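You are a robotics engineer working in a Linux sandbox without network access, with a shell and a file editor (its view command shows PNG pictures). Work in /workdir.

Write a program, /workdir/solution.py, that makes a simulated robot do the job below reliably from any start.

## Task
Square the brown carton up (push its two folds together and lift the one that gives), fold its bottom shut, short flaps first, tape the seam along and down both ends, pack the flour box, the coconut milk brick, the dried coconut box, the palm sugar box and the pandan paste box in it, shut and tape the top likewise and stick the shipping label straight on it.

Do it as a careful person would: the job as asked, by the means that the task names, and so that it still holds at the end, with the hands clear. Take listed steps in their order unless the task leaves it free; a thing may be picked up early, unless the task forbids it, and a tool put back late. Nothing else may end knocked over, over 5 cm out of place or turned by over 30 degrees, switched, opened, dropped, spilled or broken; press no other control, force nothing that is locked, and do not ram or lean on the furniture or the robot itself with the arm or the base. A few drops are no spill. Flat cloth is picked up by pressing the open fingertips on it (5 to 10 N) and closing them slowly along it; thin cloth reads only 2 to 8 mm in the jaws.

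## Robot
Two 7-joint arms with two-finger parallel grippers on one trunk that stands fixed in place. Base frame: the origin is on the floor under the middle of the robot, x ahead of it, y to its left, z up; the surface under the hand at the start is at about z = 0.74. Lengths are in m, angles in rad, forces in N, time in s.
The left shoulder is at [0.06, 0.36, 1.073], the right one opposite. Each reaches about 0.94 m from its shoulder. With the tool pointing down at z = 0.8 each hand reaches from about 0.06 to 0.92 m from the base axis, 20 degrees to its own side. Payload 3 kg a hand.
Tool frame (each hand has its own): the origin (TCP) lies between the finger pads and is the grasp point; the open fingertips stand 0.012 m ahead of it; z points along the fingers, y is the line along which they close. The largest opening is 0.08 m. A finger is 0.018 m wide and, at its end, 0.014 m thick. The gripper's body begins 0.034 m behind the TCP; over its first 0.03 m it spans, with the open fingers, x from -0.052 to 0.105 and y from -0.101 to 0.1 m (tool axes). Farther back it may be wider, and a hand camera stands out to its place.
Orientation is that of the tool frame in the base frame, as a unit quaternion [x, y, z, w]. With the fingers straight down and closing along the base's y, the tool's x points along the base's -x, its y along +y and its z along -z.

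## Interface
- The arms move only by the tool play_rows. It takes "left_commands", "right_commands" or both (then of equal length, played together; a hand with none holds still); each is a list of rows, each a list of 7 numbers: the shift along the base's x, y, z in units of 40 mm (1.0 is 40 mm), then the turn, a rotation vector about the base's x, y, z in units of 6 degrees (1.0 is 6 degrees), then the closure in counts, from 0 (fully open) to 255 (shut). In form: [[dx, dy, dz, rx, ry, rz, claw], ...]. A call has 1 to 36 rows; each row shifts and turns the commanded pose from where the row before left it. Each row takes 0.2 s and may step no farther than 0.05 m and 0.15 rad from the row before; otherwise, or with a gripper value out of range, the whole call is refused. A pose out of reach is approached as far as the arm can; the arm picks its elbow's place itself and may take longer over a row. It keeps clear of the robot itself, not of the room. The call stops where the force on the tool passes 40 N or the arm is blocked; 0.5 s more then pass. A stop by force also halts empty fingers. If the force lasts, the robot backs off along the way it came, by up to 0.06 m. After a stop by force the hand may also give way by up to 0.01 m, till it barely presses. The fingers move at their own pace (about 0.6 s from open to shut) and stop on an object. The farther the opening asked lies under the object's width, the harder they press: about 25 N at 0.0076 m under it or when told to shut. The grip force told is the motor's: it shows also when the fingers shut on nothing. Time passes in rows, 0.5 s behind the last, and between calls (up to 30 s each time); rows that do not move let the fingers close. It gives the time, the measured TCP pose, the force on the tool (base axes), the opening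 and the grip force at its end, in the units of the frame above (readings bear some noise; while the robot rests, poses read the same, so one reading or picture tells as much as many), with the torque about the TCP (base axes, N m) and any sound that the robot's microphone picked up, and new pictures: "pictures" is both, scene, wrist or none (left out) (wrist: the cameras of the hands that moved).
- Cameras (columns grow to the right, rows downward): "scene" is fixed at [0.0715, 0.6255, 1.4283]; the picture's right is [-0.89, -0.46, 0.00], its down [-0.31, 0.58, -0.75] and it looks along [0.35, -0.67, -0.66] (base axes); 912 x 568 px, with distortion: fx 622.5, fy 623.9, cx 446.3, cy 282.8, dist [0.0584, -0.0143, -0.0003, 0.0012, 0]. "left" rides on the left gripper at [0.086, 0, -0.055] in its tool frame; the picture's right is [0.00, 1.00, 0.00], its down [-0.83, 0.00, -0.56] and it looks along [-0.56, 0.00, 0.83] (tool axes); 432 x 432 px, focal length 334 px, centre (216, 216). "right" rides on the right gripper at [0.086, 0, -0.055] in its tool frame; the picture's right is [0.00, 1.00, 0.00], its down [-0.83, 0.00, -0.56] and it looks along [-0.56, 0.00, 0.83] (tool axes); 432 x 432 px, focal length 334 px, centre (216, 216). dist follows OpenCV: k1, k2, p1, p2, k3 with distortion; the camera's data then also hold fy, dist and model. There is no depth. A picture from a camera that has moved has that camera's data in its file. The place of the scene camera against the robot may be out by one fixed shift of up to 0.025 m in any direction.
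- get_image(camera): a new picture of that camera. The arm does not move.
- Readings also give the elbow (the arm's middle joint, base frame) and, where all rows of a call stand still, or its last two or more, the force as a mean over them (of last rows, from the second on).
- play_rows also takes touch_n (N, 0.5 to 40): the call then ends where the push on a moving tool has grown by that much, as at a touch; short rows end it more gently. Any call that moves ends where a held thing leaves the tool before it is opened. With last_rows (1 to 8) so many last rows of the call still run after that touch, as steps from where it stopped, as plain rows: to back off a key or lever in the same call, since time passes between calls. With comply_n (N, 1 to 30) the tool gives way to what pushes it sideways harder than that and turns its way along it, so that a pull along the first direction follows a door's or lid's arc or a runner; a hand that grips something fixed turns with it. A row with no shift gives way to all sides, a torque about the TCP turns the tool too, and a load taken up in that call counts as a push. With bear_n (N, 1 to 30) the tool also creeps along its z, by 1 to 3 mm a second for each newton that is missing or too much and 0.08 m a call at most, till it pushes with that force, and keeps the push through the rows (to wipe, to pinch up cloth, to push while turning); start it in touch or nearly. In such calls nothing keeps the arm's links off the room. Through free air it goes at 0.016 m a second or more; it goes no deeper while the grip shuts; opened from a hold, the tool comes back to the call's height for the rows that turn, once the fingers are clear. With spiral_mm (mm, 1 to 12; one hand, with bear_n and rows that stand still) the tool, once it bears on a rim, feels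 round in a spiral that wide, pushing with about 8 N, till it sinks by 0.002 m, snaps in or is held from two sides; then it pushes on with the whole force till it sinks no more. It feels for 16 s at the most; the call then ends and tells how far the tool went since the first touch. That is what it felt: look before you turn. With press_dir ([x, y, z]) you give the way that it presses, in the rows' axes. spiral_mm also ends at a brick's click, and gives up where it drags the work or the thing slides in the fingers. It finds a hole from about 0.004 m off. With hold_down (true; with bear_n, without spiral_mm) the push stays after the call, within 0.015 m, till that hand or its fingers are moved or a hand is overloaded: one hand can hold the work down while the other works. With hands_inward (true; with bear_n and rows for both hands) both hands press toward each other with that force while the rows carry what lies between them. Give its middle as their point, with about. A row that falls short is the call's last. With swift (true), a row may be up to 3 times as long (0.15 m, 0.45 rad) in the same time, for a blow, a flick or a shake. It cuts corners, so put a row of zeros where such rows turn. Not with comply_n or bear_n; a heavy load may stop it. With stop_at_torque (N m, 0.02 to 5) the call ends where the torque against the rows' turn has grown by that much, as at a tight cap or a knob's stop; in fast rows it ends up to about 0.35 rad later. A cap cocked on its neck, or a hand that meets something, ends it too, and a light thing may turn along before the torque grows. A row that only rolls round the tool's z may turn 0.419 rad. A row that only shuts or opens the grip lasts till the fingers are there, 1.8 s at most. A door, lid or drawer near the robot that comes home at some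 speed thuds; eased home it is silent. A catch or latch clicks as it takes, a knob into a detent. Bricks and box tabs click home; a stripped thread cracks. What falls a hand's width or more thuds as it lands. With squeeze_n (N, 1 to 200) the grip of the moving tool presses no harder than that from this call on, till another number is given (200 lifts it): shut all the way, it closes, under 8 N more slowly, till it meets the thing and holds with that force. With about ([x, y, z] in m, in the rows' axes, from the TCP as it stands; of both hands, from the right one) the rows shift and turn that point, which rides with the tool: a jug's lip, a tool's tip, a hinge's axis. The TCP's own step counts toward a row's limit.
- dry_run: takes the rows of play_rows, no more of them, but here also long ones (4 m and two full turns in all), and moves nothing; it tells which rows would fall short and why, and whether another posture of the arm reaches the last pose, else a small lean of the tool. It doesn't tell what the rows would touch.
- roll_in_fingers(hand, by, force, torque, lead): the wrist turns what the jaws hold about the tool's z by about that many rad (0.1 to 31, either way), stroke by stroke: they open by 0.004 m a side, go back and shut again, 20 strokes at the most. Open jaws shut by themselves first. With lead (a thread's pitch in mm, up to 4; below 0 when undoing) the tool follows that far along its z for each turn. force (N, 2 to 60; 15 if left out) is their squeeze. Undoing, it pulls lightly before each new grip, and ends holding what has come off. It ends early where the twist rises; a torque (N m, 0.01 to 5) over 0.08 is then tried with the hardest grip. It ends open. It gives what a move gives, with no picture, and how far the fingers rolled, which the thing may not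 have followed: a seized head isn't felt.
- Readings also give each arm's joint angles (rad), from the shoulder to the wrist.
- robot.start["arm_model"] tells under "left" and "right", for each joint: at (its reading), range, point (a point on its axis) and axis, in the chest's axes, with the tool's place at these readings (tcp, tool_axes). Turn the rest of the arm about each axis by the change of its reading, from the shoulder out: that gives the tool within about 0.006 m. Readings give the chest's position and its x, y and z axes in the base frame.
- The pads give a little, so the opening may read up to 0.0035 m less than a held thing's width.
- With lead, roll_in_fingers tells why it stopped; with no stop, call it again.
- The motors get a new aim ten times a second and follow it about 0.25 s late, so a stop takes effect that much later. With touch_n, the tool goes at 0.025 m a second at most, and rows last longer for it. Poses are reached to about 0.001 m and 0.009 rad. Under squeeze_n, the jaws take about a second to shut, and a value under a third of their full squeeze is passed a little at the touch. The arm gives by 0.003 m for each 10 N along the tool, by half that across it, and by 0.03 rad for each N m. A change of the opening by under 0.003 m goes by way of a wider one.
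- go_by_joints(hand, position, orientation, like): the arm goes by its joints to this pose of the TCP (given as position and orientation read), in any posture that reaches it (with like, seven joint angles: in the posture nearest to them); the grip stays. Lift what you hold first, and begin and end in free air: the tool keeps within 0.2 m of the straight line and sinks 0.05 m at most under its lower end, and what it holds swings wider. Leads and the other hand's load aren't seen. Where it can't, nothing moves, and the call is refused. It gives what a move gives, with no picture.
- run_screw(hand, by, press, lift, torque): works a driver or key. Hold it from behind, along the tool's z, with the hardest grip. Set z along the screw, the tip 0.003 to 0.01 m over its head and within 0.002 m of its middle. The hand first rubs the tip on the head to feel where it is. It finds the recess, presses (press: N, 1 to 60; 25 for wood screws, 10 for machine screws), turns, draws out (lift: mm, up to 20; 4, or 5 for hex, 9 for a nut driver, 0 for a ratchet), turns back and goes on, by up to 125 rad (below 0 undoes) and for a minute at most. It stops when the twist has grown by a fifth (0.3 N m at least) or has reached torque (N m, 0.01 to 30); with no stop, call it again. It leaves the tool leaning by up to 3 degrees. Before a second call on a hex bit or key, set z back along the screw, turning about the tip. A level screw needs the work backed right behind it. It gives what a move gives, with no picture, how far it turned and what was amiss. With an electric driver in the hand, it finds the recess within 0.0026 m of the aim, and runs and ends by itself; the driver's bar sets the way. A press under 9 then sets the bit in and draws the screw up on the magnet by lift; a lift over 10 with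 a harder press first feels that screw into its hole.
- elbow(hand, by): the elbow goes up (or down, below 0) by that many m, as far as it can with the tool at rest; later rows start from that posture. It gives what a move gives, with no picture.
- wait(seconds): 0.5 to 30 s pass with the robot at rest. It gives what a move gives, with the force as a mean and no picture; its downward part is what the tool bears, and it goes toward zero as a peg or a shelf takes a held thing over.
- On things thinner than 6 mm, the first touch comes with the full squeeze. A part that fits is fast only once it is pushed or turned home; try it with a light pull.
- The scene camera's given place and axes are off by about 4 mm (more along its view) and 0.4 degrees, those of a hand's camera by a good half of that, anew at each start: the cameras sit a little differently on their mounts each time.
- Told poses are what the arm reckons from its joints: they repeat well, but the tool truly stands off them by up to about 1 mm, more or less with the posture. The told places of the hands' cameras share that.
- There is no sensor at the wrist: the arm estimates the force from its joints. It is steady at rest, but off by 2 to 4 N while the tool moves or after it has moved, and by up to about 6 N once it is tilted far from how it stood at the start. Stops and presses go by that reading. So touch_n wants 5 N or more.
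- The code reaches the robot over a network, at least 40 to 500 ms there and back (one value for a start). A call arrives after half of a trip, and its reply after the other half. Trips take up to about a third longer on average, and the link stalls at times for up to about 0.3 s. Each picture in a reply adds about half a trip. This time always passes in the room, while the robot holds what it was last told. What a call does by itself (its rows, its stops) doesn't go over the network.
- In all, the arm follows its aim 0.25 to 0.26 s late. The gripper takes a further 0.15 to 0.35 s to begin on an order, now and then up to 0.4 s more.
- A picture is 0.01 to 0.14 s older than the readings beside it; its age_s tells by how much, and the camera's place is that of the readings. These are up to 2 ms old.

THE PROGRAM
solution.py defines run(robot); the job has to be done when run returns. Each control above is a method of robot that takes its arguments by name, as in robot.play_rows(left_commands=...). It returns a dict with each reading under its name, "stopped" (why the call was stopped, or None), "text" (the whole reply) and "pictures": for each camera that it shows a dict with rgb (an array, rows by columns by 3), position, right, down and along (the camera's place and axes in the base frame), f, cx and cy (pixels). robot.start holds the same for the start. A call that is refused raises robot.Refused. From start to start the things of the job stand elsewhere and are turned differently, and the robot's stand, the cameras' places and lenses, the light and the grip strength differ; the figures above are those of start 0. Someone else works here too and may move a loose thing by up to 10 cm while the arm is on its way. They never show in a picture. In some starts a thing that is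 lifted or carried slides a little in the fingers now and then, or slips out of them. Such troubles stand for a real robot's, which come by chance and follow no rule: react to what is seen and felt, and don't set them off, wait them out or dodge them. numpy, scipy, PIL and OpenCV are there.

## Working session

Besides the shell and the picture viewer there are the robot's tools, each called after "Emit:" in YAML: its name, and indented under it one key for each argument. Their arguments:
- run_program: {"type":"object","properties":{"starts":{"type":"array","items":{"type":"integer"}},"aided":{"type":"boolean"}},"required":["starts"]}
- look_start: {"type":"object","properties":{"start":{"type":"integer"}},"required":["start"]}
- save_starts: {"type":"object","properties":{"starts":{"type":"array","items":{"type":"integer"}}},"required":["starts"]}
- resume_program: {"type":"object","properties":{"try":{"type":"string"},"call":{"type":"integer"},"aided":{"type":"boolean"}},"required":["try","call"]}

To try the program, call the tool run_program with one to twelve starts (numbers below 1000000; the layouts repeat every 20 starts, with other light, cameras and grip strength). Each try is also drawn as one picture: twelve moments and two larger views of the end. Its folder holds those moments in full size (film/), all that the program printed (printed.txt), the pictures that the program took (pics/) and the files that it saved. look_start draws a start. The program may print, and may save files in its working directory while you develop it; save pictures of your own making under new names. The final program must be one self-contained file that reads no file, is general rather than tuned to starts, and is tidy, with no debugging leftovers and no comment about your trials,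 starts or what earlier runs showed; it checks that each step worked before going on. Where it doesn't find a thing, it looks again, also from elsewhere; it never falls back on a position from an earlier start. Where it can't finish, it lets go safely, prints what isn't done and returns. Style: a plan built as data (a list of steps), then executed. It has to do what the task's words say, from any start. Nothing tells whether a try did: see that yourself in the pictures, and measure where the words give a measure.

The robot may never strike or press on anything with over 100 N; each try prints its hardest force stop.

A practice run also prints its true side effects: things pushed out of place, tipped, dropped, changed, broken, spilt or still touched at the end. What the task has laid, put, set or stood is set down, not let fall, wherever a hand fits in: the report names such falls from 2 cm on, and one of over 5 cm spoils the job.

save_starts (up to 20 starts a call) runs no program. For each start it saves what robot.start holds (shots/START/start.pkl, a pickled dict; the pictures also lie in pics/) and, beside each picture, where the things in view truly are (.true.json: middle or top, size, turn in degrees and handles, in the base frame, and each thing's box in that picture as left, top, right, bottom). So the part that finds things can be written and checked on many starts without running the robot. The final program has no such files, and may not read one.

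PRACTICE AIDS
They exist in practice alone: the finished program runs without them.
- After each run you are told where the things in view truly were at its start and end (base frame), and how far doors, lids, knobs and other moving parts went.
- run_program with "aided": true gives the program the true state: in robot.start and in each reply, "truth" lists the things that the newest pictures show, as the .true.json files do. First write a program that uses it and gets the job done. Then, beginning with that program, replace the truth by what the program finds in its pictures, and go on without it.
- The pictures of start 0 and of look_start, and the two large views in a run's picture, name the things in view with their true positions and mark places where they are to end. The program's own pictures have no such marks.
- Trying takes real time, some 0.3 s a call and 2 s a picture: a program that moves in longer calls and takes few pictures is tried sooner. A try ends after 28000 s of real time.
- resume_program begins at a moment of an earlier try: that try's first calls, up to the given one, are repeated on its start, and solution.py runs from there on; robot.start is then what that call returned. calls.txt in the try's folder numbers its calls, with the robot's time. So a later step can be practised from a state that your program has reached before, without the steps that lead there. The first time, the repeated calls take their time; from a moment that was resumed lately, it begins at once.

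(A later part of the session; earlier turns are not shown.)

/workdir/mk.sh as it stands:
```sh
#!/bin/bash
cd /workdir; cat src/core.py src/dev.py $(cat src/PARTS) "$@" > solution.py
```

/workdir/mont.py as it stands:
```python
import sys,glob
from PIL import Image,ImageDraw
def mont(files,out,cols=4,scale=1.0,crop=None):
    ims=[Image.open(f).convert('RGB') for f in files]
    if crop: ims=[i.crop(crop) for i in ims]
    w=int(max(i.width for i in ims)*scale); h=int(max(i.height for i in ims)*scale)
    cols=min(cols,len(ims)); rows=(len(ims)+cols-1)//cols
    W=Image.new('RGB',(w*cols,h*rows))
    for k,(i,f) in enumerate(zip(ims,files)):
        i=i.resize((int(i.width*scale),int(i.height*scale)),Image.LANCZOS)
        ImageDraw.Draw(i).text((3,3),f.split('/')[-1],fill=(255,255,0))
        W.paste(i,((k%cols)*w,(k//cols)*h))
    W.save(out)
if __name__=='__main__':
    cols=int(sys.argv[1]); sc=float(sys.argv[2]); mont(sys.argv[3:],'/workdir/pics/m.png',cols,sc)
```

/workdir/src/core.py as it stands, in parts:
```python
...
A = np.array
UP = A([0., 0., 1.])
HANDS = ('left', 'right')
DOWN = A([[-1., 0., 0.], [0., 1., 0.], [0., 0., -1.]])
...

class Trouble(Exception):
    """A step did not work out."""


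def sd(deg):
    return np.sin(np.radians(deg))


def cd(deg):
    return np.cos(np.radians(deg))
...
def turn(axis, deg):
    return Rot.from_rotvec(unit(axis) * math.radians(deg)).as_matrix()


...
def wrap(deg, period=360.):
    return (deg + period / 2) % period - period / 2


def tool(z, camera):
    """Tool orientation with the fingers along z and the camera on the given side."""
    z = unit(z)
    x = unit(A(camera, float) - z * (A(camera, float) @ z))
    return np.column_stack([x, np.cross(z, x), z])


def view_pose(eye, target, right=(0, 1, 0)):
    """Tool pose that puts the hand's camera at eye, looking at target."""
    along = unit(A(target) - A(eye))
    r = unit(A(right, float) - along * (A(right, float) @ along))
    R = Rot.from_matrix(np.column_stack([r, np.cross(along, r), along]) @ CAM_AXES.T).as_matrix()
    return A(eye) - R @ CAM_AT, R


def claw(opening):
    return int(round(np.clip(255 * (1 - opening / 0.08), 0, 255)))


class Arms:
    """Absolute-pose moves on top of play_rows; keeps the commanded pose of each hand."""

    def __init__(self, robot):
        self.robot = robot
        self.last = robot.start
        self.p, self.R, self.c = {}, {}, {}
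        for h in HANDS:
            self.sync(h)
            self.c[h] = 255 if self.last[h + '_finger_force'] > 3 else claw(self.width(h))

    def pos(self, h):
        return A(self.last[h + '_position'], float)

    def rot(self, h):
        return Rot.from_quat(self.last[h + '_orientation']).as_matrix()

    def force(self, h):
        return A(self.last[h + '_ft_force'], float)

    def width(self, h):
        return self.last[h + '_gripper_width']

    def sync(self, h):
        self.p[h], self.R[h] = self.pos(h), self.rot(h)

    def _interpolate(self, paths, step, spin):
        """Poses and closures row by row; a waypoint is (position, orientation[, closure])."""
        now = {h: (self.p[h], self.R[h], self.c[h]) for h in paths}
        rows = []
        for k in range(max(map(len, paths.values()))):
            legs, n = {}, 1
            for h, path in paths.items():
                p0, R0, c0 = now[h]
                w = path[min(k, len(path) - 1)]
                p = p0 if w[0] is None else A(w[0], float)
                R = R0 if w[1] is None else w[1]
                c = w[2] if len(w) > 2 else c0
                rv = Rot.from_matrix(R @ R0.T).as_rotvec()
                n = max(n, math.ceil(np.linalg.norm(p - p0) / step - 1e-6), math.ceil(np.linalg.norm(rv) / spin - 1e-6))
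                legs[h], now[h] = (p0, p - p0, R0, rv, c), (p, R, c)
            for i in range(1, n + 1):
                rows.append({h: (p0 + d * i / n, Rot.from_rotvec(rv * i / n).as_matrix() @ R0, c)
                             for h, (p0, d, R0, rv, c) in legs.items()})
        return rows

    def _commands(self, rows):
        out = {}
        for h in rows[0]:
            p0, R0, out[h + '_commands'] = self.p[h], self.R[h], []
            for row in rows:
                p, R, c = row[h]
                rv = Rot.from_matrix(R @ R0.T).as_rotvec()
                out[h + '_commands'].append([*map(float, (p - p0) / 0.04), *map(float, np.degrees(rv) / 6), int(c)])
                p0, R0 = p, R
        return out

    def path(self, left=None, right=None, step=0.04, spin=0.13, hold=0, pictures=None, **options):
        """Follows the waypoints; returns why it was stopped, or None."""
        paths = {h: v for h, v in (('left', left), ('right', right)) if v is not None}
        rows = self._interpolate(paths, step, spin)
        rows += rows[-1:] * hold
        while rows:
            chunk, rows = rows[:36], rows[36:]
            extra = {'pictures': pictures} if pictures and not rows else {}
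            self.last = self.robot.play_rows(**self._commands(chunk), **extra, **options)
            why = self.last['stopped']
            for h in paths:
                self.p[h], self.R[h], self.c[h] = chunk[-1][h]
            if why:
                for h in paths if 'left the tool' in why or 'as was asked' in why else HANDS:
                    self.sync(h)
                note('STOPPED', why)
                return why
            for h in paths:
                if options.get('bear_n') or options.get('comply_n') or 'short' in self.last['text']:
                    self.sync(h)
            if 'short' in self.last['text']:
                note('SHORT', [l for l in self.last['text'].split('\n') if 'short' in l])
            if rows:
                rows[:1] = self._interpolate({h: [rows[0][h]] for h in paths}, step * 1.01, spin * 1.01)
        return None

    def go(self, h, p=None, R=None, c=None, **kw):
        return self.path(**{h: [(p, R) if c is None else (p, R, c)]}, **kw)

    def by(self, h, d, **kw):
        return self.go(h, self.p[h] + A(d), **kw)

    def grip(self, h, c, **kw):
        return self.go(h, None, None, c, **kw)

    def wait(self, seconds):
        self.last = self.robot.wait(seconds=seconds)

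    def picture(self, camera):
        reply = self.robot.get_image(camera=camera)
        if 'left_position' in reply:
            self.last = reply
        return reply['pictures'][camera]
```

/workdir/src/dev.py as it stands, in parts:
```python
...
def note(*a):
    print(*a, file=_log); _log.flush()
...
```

```bash
cd /workdir; ./lg 170 | sed -E "s/ eh .* res//; s/ [lrfb]B=[0-9]*//g"; tail -1 runs/048*/calls.txt; ls runs/048*/pics | grep png | tr '\n' ' '
```

```text
    C 532 -144 792 yaw -91.4 1 bT=50 lT=87 rT=87 fT=51
[around] t=948.0 | L 535 14 818 e -0 1 0 0.3d F 0 -2 0 w 59.8 | R 528 -302 818 e 0 0 0 0.4d F 0 -3 -1 w 60.0
[clamp] t=950.7 | L 536 -5 818 e 0 4 0 0.3d F -1 5 2 w 59.8 | R 529 -282 817 e 1 -4 -0 0.2d F -0 -12 -2 w 60.0
[turned] t=957.0 | L 460 -12 831 e -2 3 -1 0.5d F -2 4 0 w 60.0 | R 619 -239 831 e 1 -3 -1 0.3d F 4 -8 -2 w 60.3
[down] t=960.5 | L 461 -12 821 e -2 3 2 0.4d F -5 5 7 w 60.0 | R 620 -239 822 e 2 -4 2 0.2d F 3 -8 5 w 60.0
    C 540 -125 793 yaw -55.2 1 bT=50 lT=87 rT=87 fT=50
{'name': 'red tape gun', 'centre': [0.655, -0.485, 0.769], 'size': [0.307, 0.125, 0.058], 'yaw': 14.0, 'tilt': 0, 'foot_top_z': [0.74, 0.798], 'handles': [[0.568, -0.524,
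[gun] t=975.6 | L 426 40 1047 e -0 0 0 0.3d F -0 -1 1 w 79.8 | R 597 -513 772 e 0 0 0 0.3d F -0 -2 -2 w 22.1
    q right 1.72 -1.42 -1.46 2.01 -1.04 0.81 -3.13 elbow 0.19 -0.66 1.13
SHORT ['left hand out of reach, approached as far as the arm can: row 3 (row 3: joint 5, 6 at its end (1 is at the shoulder); short by 0.009 m and 0.052 rad)']
[hold] t=996.3 | L 506 -73 861 e -0 2 6 0.2d F -2 3 13 w 78.9 | R 705 -362 1079 e 2 -0 1 0.4d F -1 -4 -6 w 21.9
    C 541 -125 792 yaw -55.3 1 bT=90 lT=90 rT=90 fT=90
[wall] t=998.7 | L 506 -73 860 e -0 2 5 0.2d F -1 3 12 w 78.9 | R 682 -330 969 e 2 -0 1 0.3d F -1 -1 -6 w 21.9
[press] t=1001.6 | L 506 -73 860 e -0 2 5 0.2d F -2 3 12 w 79.1 | R 671 -315 970 e 3 -2 2 1.5d F 2 -7 -5 w 22.1
[up] t=1005.4 | L 506 -73 860 e -0 2 5 0.2d F -3 3 13 w 79.1 | R 671 -315 1018 e 3 -2 0 1.2d F -1 -5 -8 w 22.1
      ['heard: snap, rip, rip']
[corner] t=1008.8 | L 506 -73 860 e -0 2 5 0.2d F -3 3 12 w 79.1 | R 669 -312 1038 e 2 -1 0 0.2d F -3 -2 -6 w 22.1
[top] t=1013.3 | L 506 -73 860 e -0 2 5 0.2d F -2 3 13 w 79.1 | R 622 -244 1038 e 2 -1 0 0.3d F -2 -3 -6 w 21.9
    C 541 -126 792 yaw -55.2 0 bT=90 lT=90 rT=90 fT=90
SHORT ['left hand out of reach, approached as far as the arm can: row 1 (row 1: joint 5, 6 at its end (1 is at the shoulder); short by 0.015 m and 0.105 rad)']
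    q left 0.35 0.58 0.52 1.58 2.84 -0.57 -3.18 elbow 0.27 0.24 1.30
SHORT ['right hand out of reach, approached as far as the arm can: row 20 (row 20: the arm would meet the other arm; short by 0.005 m and 0.017 rad)']
SHORT ['right hand out of reach, approached as far as the arm can: row 1 (row 1: the arm would meet the other arm; short by 0.008 m and 0.017 rad)']
[end] t=1024.7 | L 508 -71 956 e -0 1 -1 0.7d F 0 -0 0 w 0.0 | R 538 -123 1065 e 0 0 0 0.0d F 1 -4 9 w 21.9
SHORT ['left hand out of reach, approached as far as the arm can: row 1 (row 1: the arm would meet the other arm; short by 0.018 m and 0.0 rad)']
[hold] t=1043.3 | L 509 -72 956 e -93 35 99 0.0d F -1 1 -0 w 0.0 | R 538 -124 1065 e -0 -0 -0 0.3d F 1 -5 8 w 21.9
SHORT ['right hand out of reach, approached as far as the arm can: row 1 (row 1: the arm would meet the other arm; short by 0.004 m and 0.017 rad)']
SHORT ['right hand out of reach, approached as far as the arm can: row 1 (row 1: the arm would meet the other arm; short by 0.004 m and 0.017 rad)']
SHORT ['right hand out of reach, approached as far as the arm can: row 1 (row 1: the arm would meet the other arm; short by 0.004 m and 0.017 rad)']
SHORT ['right hand out of reach, approached as far as the arm can: row 1 (row 1: the arm would meet the other arm; short by 0.004 m and 0.017 rad)']
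SHORT ['right hand out of reach, approached as far as the arm can: row 1 (row 1: the arm would meet the other arm; short by 0.004 m and 0.017 rad)']
SHORT ['right hand out of reach, approached as far as the arm can: row 1 (row 1: the arm would meet the other arm; short by 0.004 m and 0.017 rad)']
SHORT ['right hand out of reach, approached as far as the arm can: row 1 (row 1: the arm would meet the other arm; short by 0.004 m and 0.017 rad)']
SHORT ['right hand out of reach, approached as far as the arm can: row 1 (row 1: the arm would meet the other arm; short by 0.004 m and 0.017 rad)']
SHORT ['right hand out of reach, approached as far as the arm can: row 1 (row 1: the arm would meet the other arm; short by 0.004 m and 0.017 rad)']
SHORT ['right hand out of reach, approached as far as the arm can: row 1 (row 1: the arm would meet the other arm; short by 0.004 m and 0.017 rad)']
SHORT ['right hand out of reach, approached as far as the arm can: row 1 (row 1: the arm would meet the other arm; short by 0.004 m and 0.017 rad)']
SHORT ['right hand out of reach, approached as far as the arm can: row 1 (row 1: the arm would meet the other arm; short by 0.004 m and 0.017 rad)']
SHORT ['right hand out of reach, approached as far as the arm can: row 1 (row 1: the arm would meet the other arm; short by 0.004 m and 0.017 rad)']
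SHORT ['right hand out of reach, approached as far as the arm can: row 1 (row 1: the arm would meet the other arm; short by 0.004 m and 0.017 rad)']
SHORT ['right hand out of reach, approached as far as the arm can: row 1 (row 1: the arm would meet the other arm; short by 0.004 m and 0.017 rad)']
SHORT ['right hand out of reach, approached as far as the arm can: row 1 (row 1: the arm would meet the other arm; short by 0.004 m and 0.017 rad)']
SHORT ['right hand out of reach, approached as far as the arm can: row 1 (row 1: the arm would meet the other arm; short by 0.004 m and 0.017 rad)']
SHORT ['right hand out of reach, approached as far as the arm can: row 1 (row 1: the arm would meet the other arm; short by 0.004 m and 0.017 rad)']
SHORT ['right hand out of reach, approached as far as the arm can: row 1 (row 1: the arm would meet the other arm; short by 0.004 m and 0.017 rad)']
SHORT ['right hand out of reach, approached as far as the arm can: row 1 (row 1: the arm would meet the other arm; short by 0.004 m and 0.017 rad)']
SHORT ['right hand out of reach, approached as far as the arm can: row 1 (row 1: the arm would meet the other arm; short by 0.004 m and 0.017 rad)']
SHORT ['right hand out of reach, approached as far as the arm can: row 1 (row 1: the arm would meet the other arm; short by 0.004 m and 0.017 rad)']
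SHORT ['right hand out of reach, approached as far as the arm can: row 1 (row 1: the arm would meet the other arm; short by 0.004 m and 0.017 rad)']
SHORT ['right hand out of reach, approached as far as the arm can: row 1 (row 1: the arm would meet the other arm; short by 0.004 m and 0.017 rad)']
SHORT ['right hand out of reach, approached as far as the arm can: row 1 (row 1: the arm would meet the other arm; short by 0.004 m and 0.017 rad)']
SHORT ['right hand out of reach, approached as far as the arm can: row 1 (row 1: the arm would meet the other arm; short by 0.004 m and 0.017 rad)']
SHORT ['right hand out of reach, approached as far as the arm can: row 1 (row 1: the arm would meet the other arm; short by 0.004 m and 0.017 rad)']
SHORT ['right hand out of reach, approached as far as the arm can: row 1 (row 1: the arm would meet the other arm; short by 0.004 m and 0.017 rad)']
SHORT ['right hand out of reach, approached as far as the arm can: row 1 (row 1: the arm would meet the other arm; short by 0.004 m and 0.017 rad)']
SHORT ['right hand out of reach, approached as far as the arm can: row 1 (row 1: the arm would meet the other arm; short by 0.004 m and 0.017 rad)']
SHORT ['right hand out of reach, approached as far as the arm can: row 1 (row 1: the arm would meet the other arm; short by 0.004 m and 0.017 rad)']
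SHORT ['right hand out of reach, approached as far as the arm can: row 1 (row 1: the arm would meet the other arm; short by 0.004 m and 0.017 rad)']
SHORT ['right hand out of reach, approached as far as the arm can: row 1 (row 1: the arm would meet the other arm; short by 0.004 m and 0.017 rad)']
SHORT ['right hand out of reach, approached as far as the arm can: row 1 (row 1: the arm would meet the other arm; short by 0.004 m and 0.017 rad)']
SHORT ['right hand out of reach, approached as far as the arm can: row 1 (row 1: the arm would meet the other arm; short by 0.004 m and 0.017 rad)']
SHORT ['right hand out of reach, approached as far as the arm can: row 1 (row 1: the arm would meet the other arm; short by 0.004 m and 0.017 rad)']
SHORT ['right hand out of reach, approached as far as the arm can: row 1 (row 1: the arm would meet the other arm; short by 0.004 m and 0.017 rad)']
SHORT ['right hand out of reach, approached as far as the arm can: row 1 (row 1: the arm would meet the other arm; short by 0.004 m and 0.017 rad)']
SHORT ['right hand out of reach, approached as far as the arm can: row 1 (row 1: the arm would meet the other arm; short by 0.004 m and 0.017 rad)']
SHORT ['right hand out of reach, approached as far as the arm can: row 1 (row 1: the arm would meet the other arm; short by 0.004 m and 0.017 rad)']
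SHORT ['right hand out of reach, approached as far as the arm can: row 1 (row 1: the arm would meet the other arm; short by 0.004 m and 0.017 rad)']
SHORT ['right hand out of reach, approached as far as the arm can: row 1 (row 1: the arm would meet the other arm; short by 0.004 m and 0.017 rad)']
SHORT ['right hand out of reach, approached as far as the arm can: row 1 (row 1: the arm would meet the other arm; short by 0.004 m and 0.017 rad)']
SHORT ['right hand out of reach, approached as far as the arm can: row 1 (row 1: the arm would meet the other arm; short by 0.004 m and 0.017 rad)']
SHORT ['right hand out of reach, approached as far as the arm can: row 1 (row 1: the arm would meet the other arm; short by 0.004 m and 0.017 rad)']
SHORT ['right hand out of reach, approached as far as the arm can: row 1 (row 1: the arm would meet the other arm; short by 0.004 m and 0.017 rad)']
SHORT ['right hand out of reach, approached as far as the arm can: row 1 (row 1: the arm would meet the other arm; short by 0.004 m and 0.017 rad)']
SHORT ['right hand out of reach, approached as far as the arm can: row 1 (row 1: the arm would meet the other arm; short by 0.004 m and 0.017 rad)']
SHORT ['right hand out of reach, approached as far as the arm can: row 1 (row 1: the arm would meet the other arm; short by 0.004 m and 0.017 rad)']
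SHORT ['right hand out of reach, approached as far as the arm can: row 1 (row 1: the arm would meet the other arm; short by 0.004 m and 0.017 rad)']
SHORT ['right hand out of reach, approached as far as the arm can: row 1 (row 1: the arm would meet the other arm; short by 0.004 m and 0.017 rad)']
SHORT ['right hand out of reach, approached as far as the arm can: row 1 (row 1: the arm would meet the other arm; short by 0.004 m and 0.017 rad)']
SHORT ['right hand out of reach, approached as far as the arm can: row 1 (row 1: the arm would meet the other arm; short by 0.004 m and 0.017 rad)']
SHORT ['right hand out of reach, approached as far as the arm can: row 1 (row 1: the arm would meet the other arm; short by 0.004 m and 0.017 rad)']
SHORT ['right hand out of reach, approached as far as the arm can: row 1 (row 1: the arm would meet the other arm; short by 0.004 m and 0.017 rad)']
SHORT ['right hand out of reach, approached as far as the arm can: row 1 (row 1: the arm would meet the other arm; short by 0.004 m and 0.017 rad)']
SHORT ['right hand out of reach, approached as far as the arm can: row 1 (row 1: the arm would meet the other arm; short by 0.004 m and 0.017 rad)']
SHORT ['right hand out of reach, approached as far as the arm can: row 1 (row 1: the arm would meet the other arm; short by 0.004 m and 0.017 rad)']
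SHORT ['right hand out of reach, approached as far as the arm can: row 1 (row 1: the arm would meet the other arm; short by 0.004 m and 0.017 rad)']
SHORT ['right hand out of reach, approached as far as the arm can: row 1 (row 1: the arm would meet the other arm; short by 0.004 m and 0.017 rad)']
SHORT ['right hand out of reach, approached as far as the arm can: row 1 (row 1: the arm would meet the other arm; short by 0.004 m and 0.017 rad)']
SHORT ['right hand out of reach, approached as far as the arm can: row 1 (row 1: the arm would meet the other arm; short by 0.004 m and 0.017 rad)']
SHORT ['right hand out of reach, approached as far as the arm can: row 1 (row 1: the arm would meet the other arm; short by 0.004 m and 0.017 rad)']
SHORT ['right hand out of reach, approached as far as the arm can: row 1 (row 1: the arm would meet the other arm; short by 0.004 m and 0.017 rad)']
SHORT ['right hand out of reach, approached as far as the arm can: row 1 (row 1: the arm would meet the other arm; short by 0.004 m and 0.017 rad)']
SHORT ['right hand out of reach, approached as far as the arm can: row 1 (row 1: the arm would meet the other arm; short by 0.004 m and 0.017 rad)']
SHORT ['right hand out of reach, approached as far as the arm can: row 1 (row 1: the arm would meet the other arm; short by 0.004 m and 0.017 rad)']
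SHORT ['right hand out of reach, approached as far as the arm can: row 1 (row 1: the arm would meet the other arm; short by 0.004 m and 0.017 rad)']
SHORT ['right hand out of reach, approached as far as the arm can: row 1 (row 1: the arm would meet the other arm; short by 0.004 m and 0.017 rad)']
SHORT ['right hand out of reach, approached as far as the arm can: row 1 (row 1: the arm would meet the other arm; short by 0.004 m and 0.017 rad)']
SHORT ['right hand out of reach, approached as far as the arm can: row 1 (row 1: the arm would meet the other arm; short by 0.004 m and 0.017 rad)']
SHORT ['right hand out of reach, approached as far as the arm can: row 1 (row 1: the arm would meet the other arm; short by 0.004 m and 0.017 rad)']
SHORT ['right hand out of reach, approached as far as the arm can: row 1 (row 1: the arm would meet the other arm; short by 0.004 m and 0.017 rad)']
SHORT ['right hand out of reach, approached as far as the arm can: row 1 (row 1: the arm would meet the other arm; short by 0.004 m and 0.017 rad)']
SHORT ['right hand out of reach, approached as far as the arm can: row 1 (row 1: the arm would meet the other arm; short by 0.004 m and 0.017 rad)']
SHORT ['right hand out of reach, approached as far as the arm can: row 1 (row 1: the arm would meet the other arm; short by 0.004 m and 0.017 rad)']
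SHORT ['right hand out of reach, approached as far as the arm can: row 1 (row 1: the arm would meet the other arm; short by 0.004 m and 0.017 rad)']
SHORT ['right hand out of reach, approached as far as the arm can: row 1 (row 1: the arm would meet the other arm; short by 0.004 m and 0.017 rad)']
SHORT ['right hand out of reach, approached as far as the arm can: row 1 (row 1: the arm would meet the other arm; short by 0.004 m and 0.017 rad)']
SHORT ['right hand out of reach, approached as far as the arm can: row 1 (row 1: the arm would meet the other arm; short by 0.004 m and 0.017 rad)']
SHORT ['right hand out of reach, approached as far as the arm can: row 1 (row 1: the arm would meet the other arm; short by 0.004 m and 0.017 rad)']
SHORT ['right hand out of reach, approached as far as the arm can: row 1 (row 1: the arm would meet the other arm; short by 0.004 m and 0.017 rad)']
< truncated lines 110-8146 >
...the other arm; short by 0.004 m and 0.017 rad)']
SHORT ['right hand out of reach, approached as far as the arm can: row 1 (row 1: the arm would meet the other arm; short by 0.004 m and 0.017 rad)']
SHORT ['right hand out of reach, approached as far as the arm can: row 1 (row 1: the arm would meet the other arm; short by 0.004 m and 0.017 rad)']
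SHORT ['right hand out of reach, approached as far as the arm can: row 1 (row 1: the arm would meet the other arm; short by 0.004 m and 0.017 rad)']
SHORT ['right hand out of reach, approached as far as the arm can: row 1 (row 1: the arm would meet the other arm; short by 0.004 m and 0.017 rad)']
SHORT ['right hand out of reach, approached as far as the arm can: row 1 (row 1: the arm would meet the other arm; short by 0.004 m and 0.017 rad)']
SHORT ['right hand out of reach, approached as far as the arm can: row 1 (row 1: the arm would meet the other arm; short by 0.004 m and 0.017 rad)']
SHORT ['right hand out of reach, approached as far as the arm can: row 1 (row 1: the arm would meet the other arm; short by 0.004 m and 0.017 rad)']
SHORT ['right hand out of reach, approached as far as the arm can: row 1 (row 1: the arm would meet the other arm; short by 0.004 m and 0.017 rad)']
SHORT ['right hand out of reach, approached as far as the arm can: row 1 (row 1: the arm would meet the other arm; short by 0.004 m and 0.017 rad)']
SHORT ['right hand out of reach, approached as far as the arm can: row 1 (row 1: the arm would meet the other arm; short by 0.004 m and 0.017 rad)']
SHORT ['right hand out of reach, approached as far as the arm can: row 1 (row 1: the arm would meet the other arm; short by 0.004 m and 0.017 rad)']
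SHORT ['right hand out of reach, approached as far as the arm can: row 1 (row 1: the arm would meet the other arm; short by 0.004 m and 0.017 rad)']
SHORT ['right hand out of reach, approached as far as the arm can: row 1 (row 1: the arm would meet the other arm; short by 0.004 m and 0.017 rad)']
SHORT ['right hand out of reach, approached as far as the arm can: row 1 (row 1: the arm would meet the other arm; short by 0.004 m and 0.017 rad)']
SHORT ['right hand out of reach, approached as far as the arm can: row 1 (row 1: the arm would meet the other arm; short by 0.004 m and 0.017 rad)']
SHORT ['right hand out of reach, approached as far as the arm can: row 1 (row 1: the arm would meet the other arm; short by 0.004 m and 0.017 rad)']
SHORT ['right hand out of reach, approached as far as the arm can: row 1 (row 1: the arm would meet the other arm; short by 0.004 m and 0.017 rad)']
SHORT ['right hand out of reach, approached as far as the arm can: row 1 (row 1: the arm would meet the other arm; short by 0.004 m and 0.017 rad)']
SHORT ['right hand out of reach, approached as far as the arm can: row 1 (row 1: the arm would meet the other arm; short by 0.004 m and 0.017 rad)']
SHORT ['right hand out of reach, approached as far as the arm can: row 1 (row 1: the arm would meet the other arm; short by 0.004 m and 0.017 rad)']
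SHORT ['right hand out of reach, approached as far as the arm can: row 1 (row 1: the arm would meet the other arm; short by 0.004 m and 0.017 rad)']
SHORT ['right hand out of reach, approached as far as the arm can: row 1 (row 1: the arm would meet the other arm; short by 0.004 m and 0.017 rad)']
SHORT ['right hand out of reach, approached as far as the arm can: row 1 (row 1: the arm would meet the other arm; short by 0.004 m and 0.017 rad)']
SHORT ['right hand out of reach, approached as far as the arm can: row 1 (row 1: the arm would meet the other arm; short by 0.004 m and 0.017 rad)']
SHORT ['right hand out of reach, approached as far as the arm can: row 1 (row 1: the arm would meet the other arm; short by 0.004 m and 0.017 rad)']
SHORT ['right hand out of reach, approached as far as the arm can: row 1 (row 1: the arm would meet the other arm; short by 0.004 m and 0.017 rad)']
SHORT ['right hand out of reach, approached as far as the arm can: row 1 (row 1: the arm would meet the other arm; short by 0.004 m and 0.017 rad)']
SHORT ['right hand out of reach, approached as far as the arm can: row 1 (row 1: the arm would meet the other arm; short by 0.004 m and 0.017 rad)']
SHORT ['right hand out of reach, approached as far as the arm can: row 1 (row 1: the arm would meet the other arm; short by 0.004 m and 0.017 rad)']
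SHORT ['right hand out of reach, approached as far as the arm can: row 1 (row 1: the arm would meet the other arm; short by 0.004 m and 0.017 rad)']
SHORT ['right hand out of reach, approached as far as the arm can: row 1 (row 1: the arm would meet the other arm; short by 0.004 m and 0.017 rad)']
SHORT ['right hand out of reach, approached as far as the arm can: row 1 (row 1: the arm would meet the other arm; short by 0.004 m and 0.017 rad)']
SHORT ['right hand out of reach, approached as far as the arm can: row 1 (row 1: the arm would meet the other arm; short by 0.004 m and 0.017 rad)']
SHORT ['right hand out of reach, approached as far as the arm can: row 1 (row 1: the arm would meet the other arm; short by 0.004 m and 0.017 rad)']
SHORT ['right hand out of reach, approached as far as the arm can: row 1 (row 1: the arm would meet the other arm; short by 0.004 m and 0.017 rad)']
SHORT ['right hand out of reach, approached as far as the arm can: row 1 (row 1: the arm would meet the other arm; short by 0.004 m and 0.017 rad)']
SHORT ['right hand out of reach, approached as far as the arm can: row 1 (row 1: the arm would meet the other arm; short by 0.004 m and 0.017 rad)']
SHORT ['right hand out of reach, approached as far as the arm can: row 1 (row 1: the arm would meet the other arm; short by 0.004 m and 0.017 rad)']
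SHORT ['right hand out of reach, approached as far as the arm can: row 1 (row 1: the arm would meet the other arm; short by 0.004 m and 0.017 rad)']
SHORT ['right hand out of reach, approached as far as the arm can: row 1 (row 1: the arm would meet the other arm; short by 0.004 m and 0.017 rad)']
SHORT ['right hand out of reach, approached as far as the arm can: row 1 (row 1: the arm would meet the other arm; short by 0.004 m and 0.017 rad)']
SHORT ['right hand out of reach, approached as far as the arm can: row 1 (row 1: the arm would meet the other arm; short by 0.004 m and 0.017 rad)']
SHORT ['right hand out of reach, approached as far as the arm can: row 1 (row 1: the arm would meet the other arm; short by 0.004 m and 0.017 rad)']
SHORT ['right hand out of reach, approached as far as the arm can: row 1 (row 1: the arm would meet the other arm; short by 0.004 m and 0.017 rad)']
SHORT ['right hand out of reach, approached as far as the arm can: row 1 (row 1: the arm would meet the other arm; short by 0.004 m and 0.017 rad)']
SHORT ['right hand out of reach, approached as far as the arm can: row 1 (row 1: the arm would meet the other arm; short by 0.004 m and 0.017 rad)']
SHORT ['right hand out of reach, approached as far as the arm can: row 1 (row 1: the arm would meet the other arm; short by 0.004 m and 0.017 rad)']
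SHORT ['right hand out of reach, approached as far as the arm can: row 1 (row 1: the arm would meet the other arm; short by 0.004 m and 0.017 rad)']
SHORT ['right hand out of reach, approached as far as the arm can: row 1 (row 1: the arm would meet the other arm; short by 0.004 m and 0.017 rad)']
SHORT ['right hand out of reach, approached as far as the arm can: row 1 (row 1: the arm would meet the other arm; short by 0.004 m and 0.017 rad)']
SHORT ['right hand out of reach, approached as far as the arm can: row 1 (row 1: the arm would meet the other arm; short by 0.004 m and 0.017 rad)']
SHORT ['right hand out of reach, approached as far as the arm can: row 1 (row 1: the arm would meet the other arm; short by 0.004 m and 0.017 rad)']
SHORT ['right hand out of reach, approached as far as the arm can: row 1 (row 1: the arm would meet the other arm; short by 0.004 m and 0.017 rad)']
SHORT ['right hand out of reach, approached as far as the arm can: row 1 (row 1: the arm would meet the other arm; short by 0.004 m and 0.017 rad)']
SHORT ['right hand out of reach, approached as far as the arm can: row 1 (row 1: the arm would meet the other arm; short by 0.004 m and 0.017 rad)']
SHORT ['right hand out of reach, approached as far as the arm can: row 1 (row 1: the arm would meet the other arm; short by 0.004 m and 0.017 rad)']
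SHORT ['right hand out of reach, approached as far as the arm can: row 1 (row 1: the arm would meet the other arm; short by 0.004 m and 0.017 rad)']
SHORT ['right hand out of reach, approached as far as the arm can: row 1 (row 1: the arm would meet the other arm; short by 0.004 m and 0.017 rad)']
SHORT ['right hand out of reach, approached as far as the arm can: row 1 (row 1: the arm would meet the other arm; short by 0.004 m and 0.017 rad)']
SHORT ['right hand out of reach, approached as far as the arm can: row 1 (row 1: the arm would meet the other arm; short by 0.004 m and 0.017 rad)']
SHORT ['right hand out of reach, approached as far as the arm can: row 1 (row 1: the arm would meet the other arm; short by 0.004 m and 0.017 rad)']
SHORT ['right hand out of reach, approached as far as the arm can: row 1 (row 1: the arm would meet the other arm; short by 0.004 m and 0.017 rad)']
SHORT ['right hand out of reach, approached as far as the arm can: row 1 (row 1: the arm would meet the other arm; short by 0.004 m and 0.017 rad)']
SHORT ['right hand out of reach, approached as far as the arm can: row 1 (row 1: the arm would meet the other arm; short by 0.004 m and 0.017 rad)']
SHORT ['right hand out of reach, approached as far as the arm can: row 1 (row 1: the arm would meet the other arm; short by 0.004 m and 0.017 rad)']
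SHORT ['right hand out of reach, approached as far as the arm can: row 1 (row 1: the arm would meet the other arm; short by 0.004 m and 0.017 rad)']
SHORT ['right hand out of reach, approached as far as the arm can: row 1 (row 1: the arm would meet the other arm; short by 0.004 m and 0.017 rad)']
SHORT ['right hand out of reach, approached as far as the arm can: row 1 (row 1: the arm would meet the other arm; short by 0.004 m and 0.017 rad)']
SHORT ['right hand out of reach, approached as far as the arm can: row 1 (row 1: the arm would meet the other arm; short by 0.004 m and 0.017 rad)']
SHORT ['right hand out of reach, approached as far as the arm can: row 1 (row 1: the arm would meet the other arm; short by 0.004 m and 0.017 rad)']
SHORT ['right hand out of reach, approached as far as the arm can: row 1 (row 1: the arm would meet the other arm; short by 0.004 m and 0.017 rad)']
SHORT ['right hand out of reach, approached as far as the arm can: row 1 (row 1: the arm would meet the other arm; short by 0.004 m and 0.017 rad)']
SHORT ['right hand out of reach, approached as far as the arm can: row 1 (row 1: the arm would meet the other arm; short by 0.004 m and 0.017 rad)']
SHORT ['right hand out of reach, approached as far as the arm can: row 1 (row 1: the arm would meet the other arm; short by 0.004 m and 0.017 rad)']
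SHORT ['right hand out of reach, approached as far as the arm can: row 1 (row 1: the arm would meet the other arm; short by 0.004 m and 0.017 rad)']
SHORT ['right hand out of reach, approached as far as the arm can: row 1 (row 1: the arm would meet the other arm; short by 0.004 m and 0.017 rad)']
SHORT ['right hand out of reach, approached as far as the arm can: row 1 (row 1: the arm would meet the other arm; short by 0.004 m and 0.017 rad)']
SHORT ['right hand out of reach, approached as far as the arm can: row 1 (row 1: the arm would meet the other arm; short by 0.004 m and 0.017 rad)']
SHORT ['right hand out of reach, approached as far as the arm can: row 1 (row 1: the arm would meet the other arm; short by 0.004 m and 0.017 rad)']
SHORT ['right hand out of reach, approached as far as the arm can: row 1 (row 1: the arm would meet the other arm; short by 0.004 m and 0.017 rad)']
SHORT ['right hand out of reach, approached as far as the arm can: row 1 (row 1: the arm would meet the other arm; short by 0.004 m and 0.017 rad)']
SHORT ['right hand out of reach, approached as far as the arm can: row 1 (row 1: the arm would meet the other arm; short by 0.004 m and 0.017 rad)']
SHORT ['right hand out of reach, approached as far as the arm can: row 1 (row 1: the arm would meet the other arm; short by 0.004 m and 0.017 rad)']
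SHORT ['right hand out of reach, approached as far as the arm can: row 1 (row 1: the arm would meet the other arm; short by 0.004 m and 0.017 rad)']
SHORT ['right hand out of reach, approached as far as the arm can: row 1 (row 1: the arm would meet the other arm; short by 0.004 m and 0.017 rad)']
SHORT ['right hand out of reach, approached as far as the arm can: row 1 (row 1: the arm would meet the other arm; short by 0.004 m and 0.017 rad)']
SHORT ['right hand out of reach, approached as far as the arm can: row 1 (row 1: the arm would meet the other arm; short by 0.004 m and 0.017 rad)']
SHORT ['right hand out of reach, approached as far as the arm can: row 1 (row 1: the arm would meet the other arm; short by 0.004 m and 0.017 rad)']
SHORT ['right hand out of reach, approached as far as the arm can: row 1 (row 1: the arm would meet the other arm; short by 0.004 m and 0.017 rad)']
SHORT ['right hand out of reach, approached as far as the arm can: row 1 (row 1: the arm would meet the other arm; short by 0.004 m and 0.017 rad)']
SHORT ['right hand out of reach, approached as far as the arm can: row 1 (row 1: the arm would meet the other arm; short by 0.004 m and 0.017 rad)']
SHORT ['right hand out of reach, approached as far as the arm can: row 1 (row 1: the arm would meet the other arm; short by 0.004 m and 0.017 rad)']
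SHORT ['right hand out of reach, approached as far as the arm can: row 1 (row 1: the arm would meet the other arm; short by 0.004 m and 0.017 rad)']
SHORT ['right hand out of reach, approached as far as the arm can: row 1 (row 1: the arm would meet the other arm; short by 0.004 m and 0.017 rad)']
SHORT ['right hand out of reach, approached as far as the arm can: row 1 (row 1: the arm would meet the other arm; short by 0.004 m and 0.017 rad)']
SHORT ['right hand out of reach, approached as far as the arm can: row 1 (row 1: the arm would meet the other arm; short by 0.004 m and 0.017 rad)']
SHORT ['right hand out of reach, approached as far as the arm can: row 1 (row 1: the arm would meet the other arm; short by 0.004 m and 0.017 rad)']
SHORT ['right hand out of reach, approached as far as the arm can: row 1 (row 1: the arm would meet the other arm; short by 0.004 m and 0.017 rad)']
SHORT ['right hand out of reach, approached as far as the arm can: row 1 (row 1: the arm would meet the other arm; short by 0.004 m and 0.017 rad)']
8551 10508.4 s play_rows
358_scene.png 359_scene.png 369_scene.png 370_left.png 370_right.png 370_scene.png 376_left.png 376_scene.png 378_left.png 378_scene.png 384_scene.png 
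```

```bash
cd /workdir
sed -i 's/| cut -c1-${1:-200};/| cut -c1-${1:-200} | uniq | head -${2:-70};/' lg; grep -c . runs/048_start4/log.txt; sed -n '300,325p' runs/048_start4/calls.txt | tr '\n' ';'; rm -f runs/048_start4/log.txt; python3 mont.py 2 0.8 runs/048_start4/pics/384_scene.png runs/048_start4/pics/378_left.png runs/048_start4/film/$(ls runs/048_start4/film | tail -1); ls runs/048_start4/film
```

```text
8244
300 943.4 s get_image;301 945.0 s play_rows;302 948.0 s play_rows;303 950.7 s play_rows;304 951.9 s play_rows;305 957.0 s play_rows;306 958.2 s play_rows;307 960.5 s play_rows;308 962.2 s play_rows;309 964.8 s play_rows;310 965.2 s get_image;311 971.3 s play_rows;312 973.9 s play_rows;313 975.6 s play_rows;314 979.1 s play_rows;315 982.2 s play_rows;316 986.1 s play_rows;317 987.9 s play_rows;318 994.0 s play_rows;319 996.3 s play_rows;320 998.7 s play_rows;321 1001.6 s play_rows;322 1005.4 s play_rows;323 1008.8 s play_rows;324 1013.3 s play_rows;325 1013.7 s get_image;00_635s.png
01_881s.png
02_1014s.png
03_1384s.png
04_1886s.png
05_2568s.png
06_3876s.png
07_5276s.png
08_6480s.png
09_7561s.png
10_9286s.png
11_10509s.png
```

View /workdir/runs/048_start4/film.png

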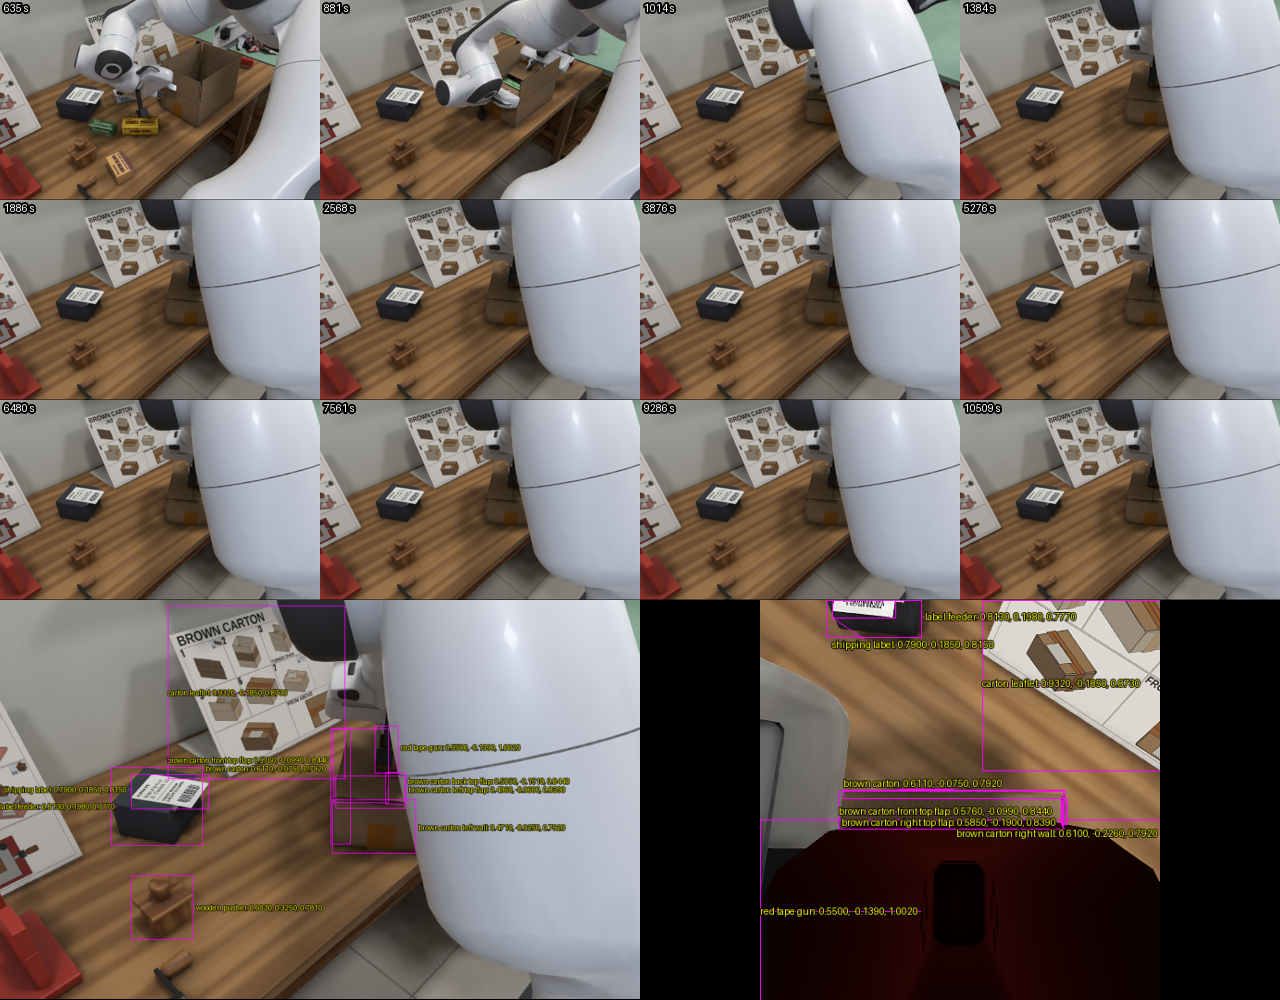

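```bash
cd /workdir; cp src/core.py src/core_old.py; python3 - <<'E'
s=open('src/core.py').read()
head=s.split('class Trouble')[0]; mid='def sd'+s.split('def sd')[1].split('class Arms')[0]
new=head+'''class Trouble(Exception):
    """A step did not work out."""


class Slipped(Trouble):
    """A held thing left the fingers."""


'''+mid+'''class Arms:
    """Moves to absolute poses on top of play_rows; keeps the commanded pose of each hand."""

    def __init__(self, robot):
        self.robot = robot
        self.last = robot.start
        self.sounds = ''
        self.p, self.R, self.c = {}, {}, {}
        for h in HANDS:
            self.sync(h)
            self.c[h] = 255 if self.last[h + '_finger_force'] > 3 else claw(self.width(h))

    def call(self, control, **arguments):
        watchdog()
        reply = getattr(self.robot, control)(**arguments)
        if 'left_position' in reply:
            self.last = reply
        self.sounds += ' '.join(line for line in reply['text'].split('\\n') if line.startswith('heard'))
        return reply

    def pos(self, h):
        return A(self.last[h + '_position'], float)

    def rot(self, h):
        return Rot.from_quat(self.last[h + '_orientation']).as_matrix()

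    def force(self, h):
        return A(self.last[h + '_ft_force'], float)

    def width(self, h):
        return self.last[h + '_gripper_width']

    def joints(self, h):
        return A(self.last[h + '_joint angles'], float)

    def sync(self, h):
        self.p[h], self.R[h] = self.pos(h), self.rot(h)

    def _interpolate(self, paths, step, spin):
        """Poses and closures row by row; a waypoint is (position, orientation[, closure]), None for no change."""
        now = {h: (self.p[h], self.R[h], self.c[h]) for h in paths}
        rows = []
        for k in range(max(map(len, paths.values()))):
            legs, n = {}, 1
            for h, path in paths.items():
                p0, R0, c0 = now[h]
                w = path[min(k, len(path) - 1)]
                p = p0 if w[0] is None else A(w[0], float)
                R = R0 if w[1] is None else w[1]
                c = w[2] if len(w) > 2 else c0
                rv = Rot.from_matrix(R @ R0.T).as_rotvec()
                n = max(n, math.ceil(np.linalg.norm(p - p0) / step - 1e-6), math.ceil(np.linalg.norm(rv) / spin - 1e-6))
                legs[h], now[h] = (p0, p - p0, R0, rv, c), (p, R, c)
            for i in range(1, n + 1):
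                rows.append({h: (p0 + d * i / n, Rot.from_rotvec(rv * i / n).as_matrix() @ R0, c)
                             for h, (p0, d, R0, rv, c) in legs.items()})
        return rows

    def _commands(self, rows):
        out = {}
        for h in rows[0]:
            p0, R0, out[h + '_commands'] = self.p[h], self.R[h], []
            for row in rows:
                p, R, c = row[h]
                rv = Rot.from_matrix(R @ R0.T).as_rotvec()
                out[h + '_commands'].append([*map(float, (p - p0) / 0.04), *map(float, np.degrees(rv) / 6), int(c)])
                p0, R0 = p, R
        return out

    def path(self, left=None, right=None, step=0.04, spin=0.12, hold=0, pictures=None, roughly=False, **options):
        """Follows the waypoints. True if a touch that was asked for ended the move; any other stop is trouble."""
        paths = {h: v for h, v in (('left', left), ('right', right)) if v is not None}
        rows = self._interpolate(paths, step, spin)
        rows += rows[-1:] * hold
        for first in range(0, len(rows), 36):
            chunk = rows[first:first + 36]
            final = first + 36 >= len(rows)
            extra = {'pictures': pictures} if pictures and final else {}
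            reply = self.call('play_rows', **self._commands(chunk), **extra, **options)
            why = reply['stopped']
            for h in paths:
                self.p[h], self.R[h], self.c[h] = chunk[-1][h]
            if why:
                note('STOPPED', why)
                touched, slipped = 'as was asked' in why, 'left the tool' in why
                for h in paths if touched or slipped else HANDS:
                    self.sync(h)
                if touched:
                    return True
                raise (Slipped if slipped else Trouble)(why)
            for h in paths:
                if f'{h} hand out of reach' in reply['text']:
                    note('SHORT', [l[:160] for l in reply['text'].split('\\n') if 'short' in l])
                    missed = np.linalg.norm(self.pos(h) - self.p[h]) > 0.009 or angle_between(self.rot(h), self.R[h]) > 1.6
                    self.sync(h)
                    if missed and roughly:
                        return False
                    if missed:
                        raise Trouble(f'the {h} hand cannot get there')
        return False

    def go(self, h, p=None, R=None, c=None, **kw):
        return self.path(**{h: [(p, R) if c is None else (p, R, c)]}, **kw)

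    def by(self, h, d, **kw):
        return self.go(h, self.p[h] + A(d), **kw)

    def grip(self, h, c, **kw):
        return self.go(h, None, None, c, **kw)

    def wait(self, seconds):
        self.call('wait', seconds=seconds)

    def picture(self, camera):
        return self.call('get_image', camera=camera)['pictures'][camera]
'''
new=new.replace('def tool(z, camera):','''def angle_between(R0, R1):
    return math.degrees(Rot.from_matrix(R1 @ R0.T).magnitude())


def tool(z, camera):''')
open('src/core.py','w').write(new)
E
cat >> src/dev.py <<'E'
import time, pickle, os
_t0 = time.time(); _calls = [0]; LIMIT = [400, 1500]
def watchdog():
    _calls[0] += 1
    if _calls[0] > LIMIT[0] or time.time() - _t0 > LIMIT[1]:
        note('WATCHDOG', _calls, time.time() - _t0); os._exit(3)
def keep(b, tag, cams):
    for h in cams:
        pickle.dump(dict(b.last['pictures'][h], truth=b.last.get('truth')), open(f'{tag}_{h}.pkl', 'wb'))
E
cat > exp/v1.py <<'E'
def run(robot):
    LIMIT[:] = [40, 600]
    b = Arms(robot); K = {}
    def know():
        for t in b.last.get('truth', []): K[t['name']] = t
    know()
    b.path(left=[(*view_pose([0.33, 0.20, 1.22], [0.52, 0.18, 0.74]), 0)], right=[(*view_pose([0.33, -0.14, 1.25], [0.50, -0.12, 0.74]), 0)], hold=2, pictures='wrist'); keep(b, 'a', HANDS); know(); joints(b, 'left'); joints(b, 'right')
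    b.path(left=[view_pose([0.42, 0.12, 1.15], [0.62, 0.10, 0.74])], right=[view_pose([0.40, -0.45, 1.18], [0.55, -0.45, 0.74])], hold=2, pictures='wrist'); keep(b, 'b', HANDS); know()
    note(time.time() - _t0, b.last['clock'])
    for k, name in enumerate(('flour box', 'coconut milk brick', 'dried coconut box', 'palm sugar box', 'pandan paste box', 'shipping label')):
        if name not in K: continue
        c = A(K[name]['centre']); h = 'right' if c[1] < -0.06 else 'left'
        R = turn(UP, wrap(K[name]['yaw'] + (90 if k == 5 else 0), 180)) @ DOWN
        paths = {h: [(c + UP * 0.135 + R[:, 0] * 0.02, R)]}
        if k == 0 and 'red tape gun' in K and h == 'left':
            g = K['red tape gun']; G = turn(UP, g['yaw']); hp = A(g['handles'][0])
            paths['right'] = [view_pose(hp + G @ A([0.02, 0, 0.30]), hp + G @ A([0.10, 0.0, 0]), G[:, 1])]
        b.path(**paths, hold=2, pictures='wrist', roughly=True); keep(b, f'c{k}', list(b.last['pictures'])); know()
        if h == 'right': b.go(h, A([0.45, -0.4, 1.05]), DOWN)
    pickle.dump(K, open('known.pkl', 'wb'))
    note(time.time() - _t0, b.last['clock'])
E
echo "src/square.py" > src/PARTS; ./mk.sh exp/v1.py; python3 -c "import ast;ast.parse(open('solution.py').read())"
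```

```text
(no output)
```

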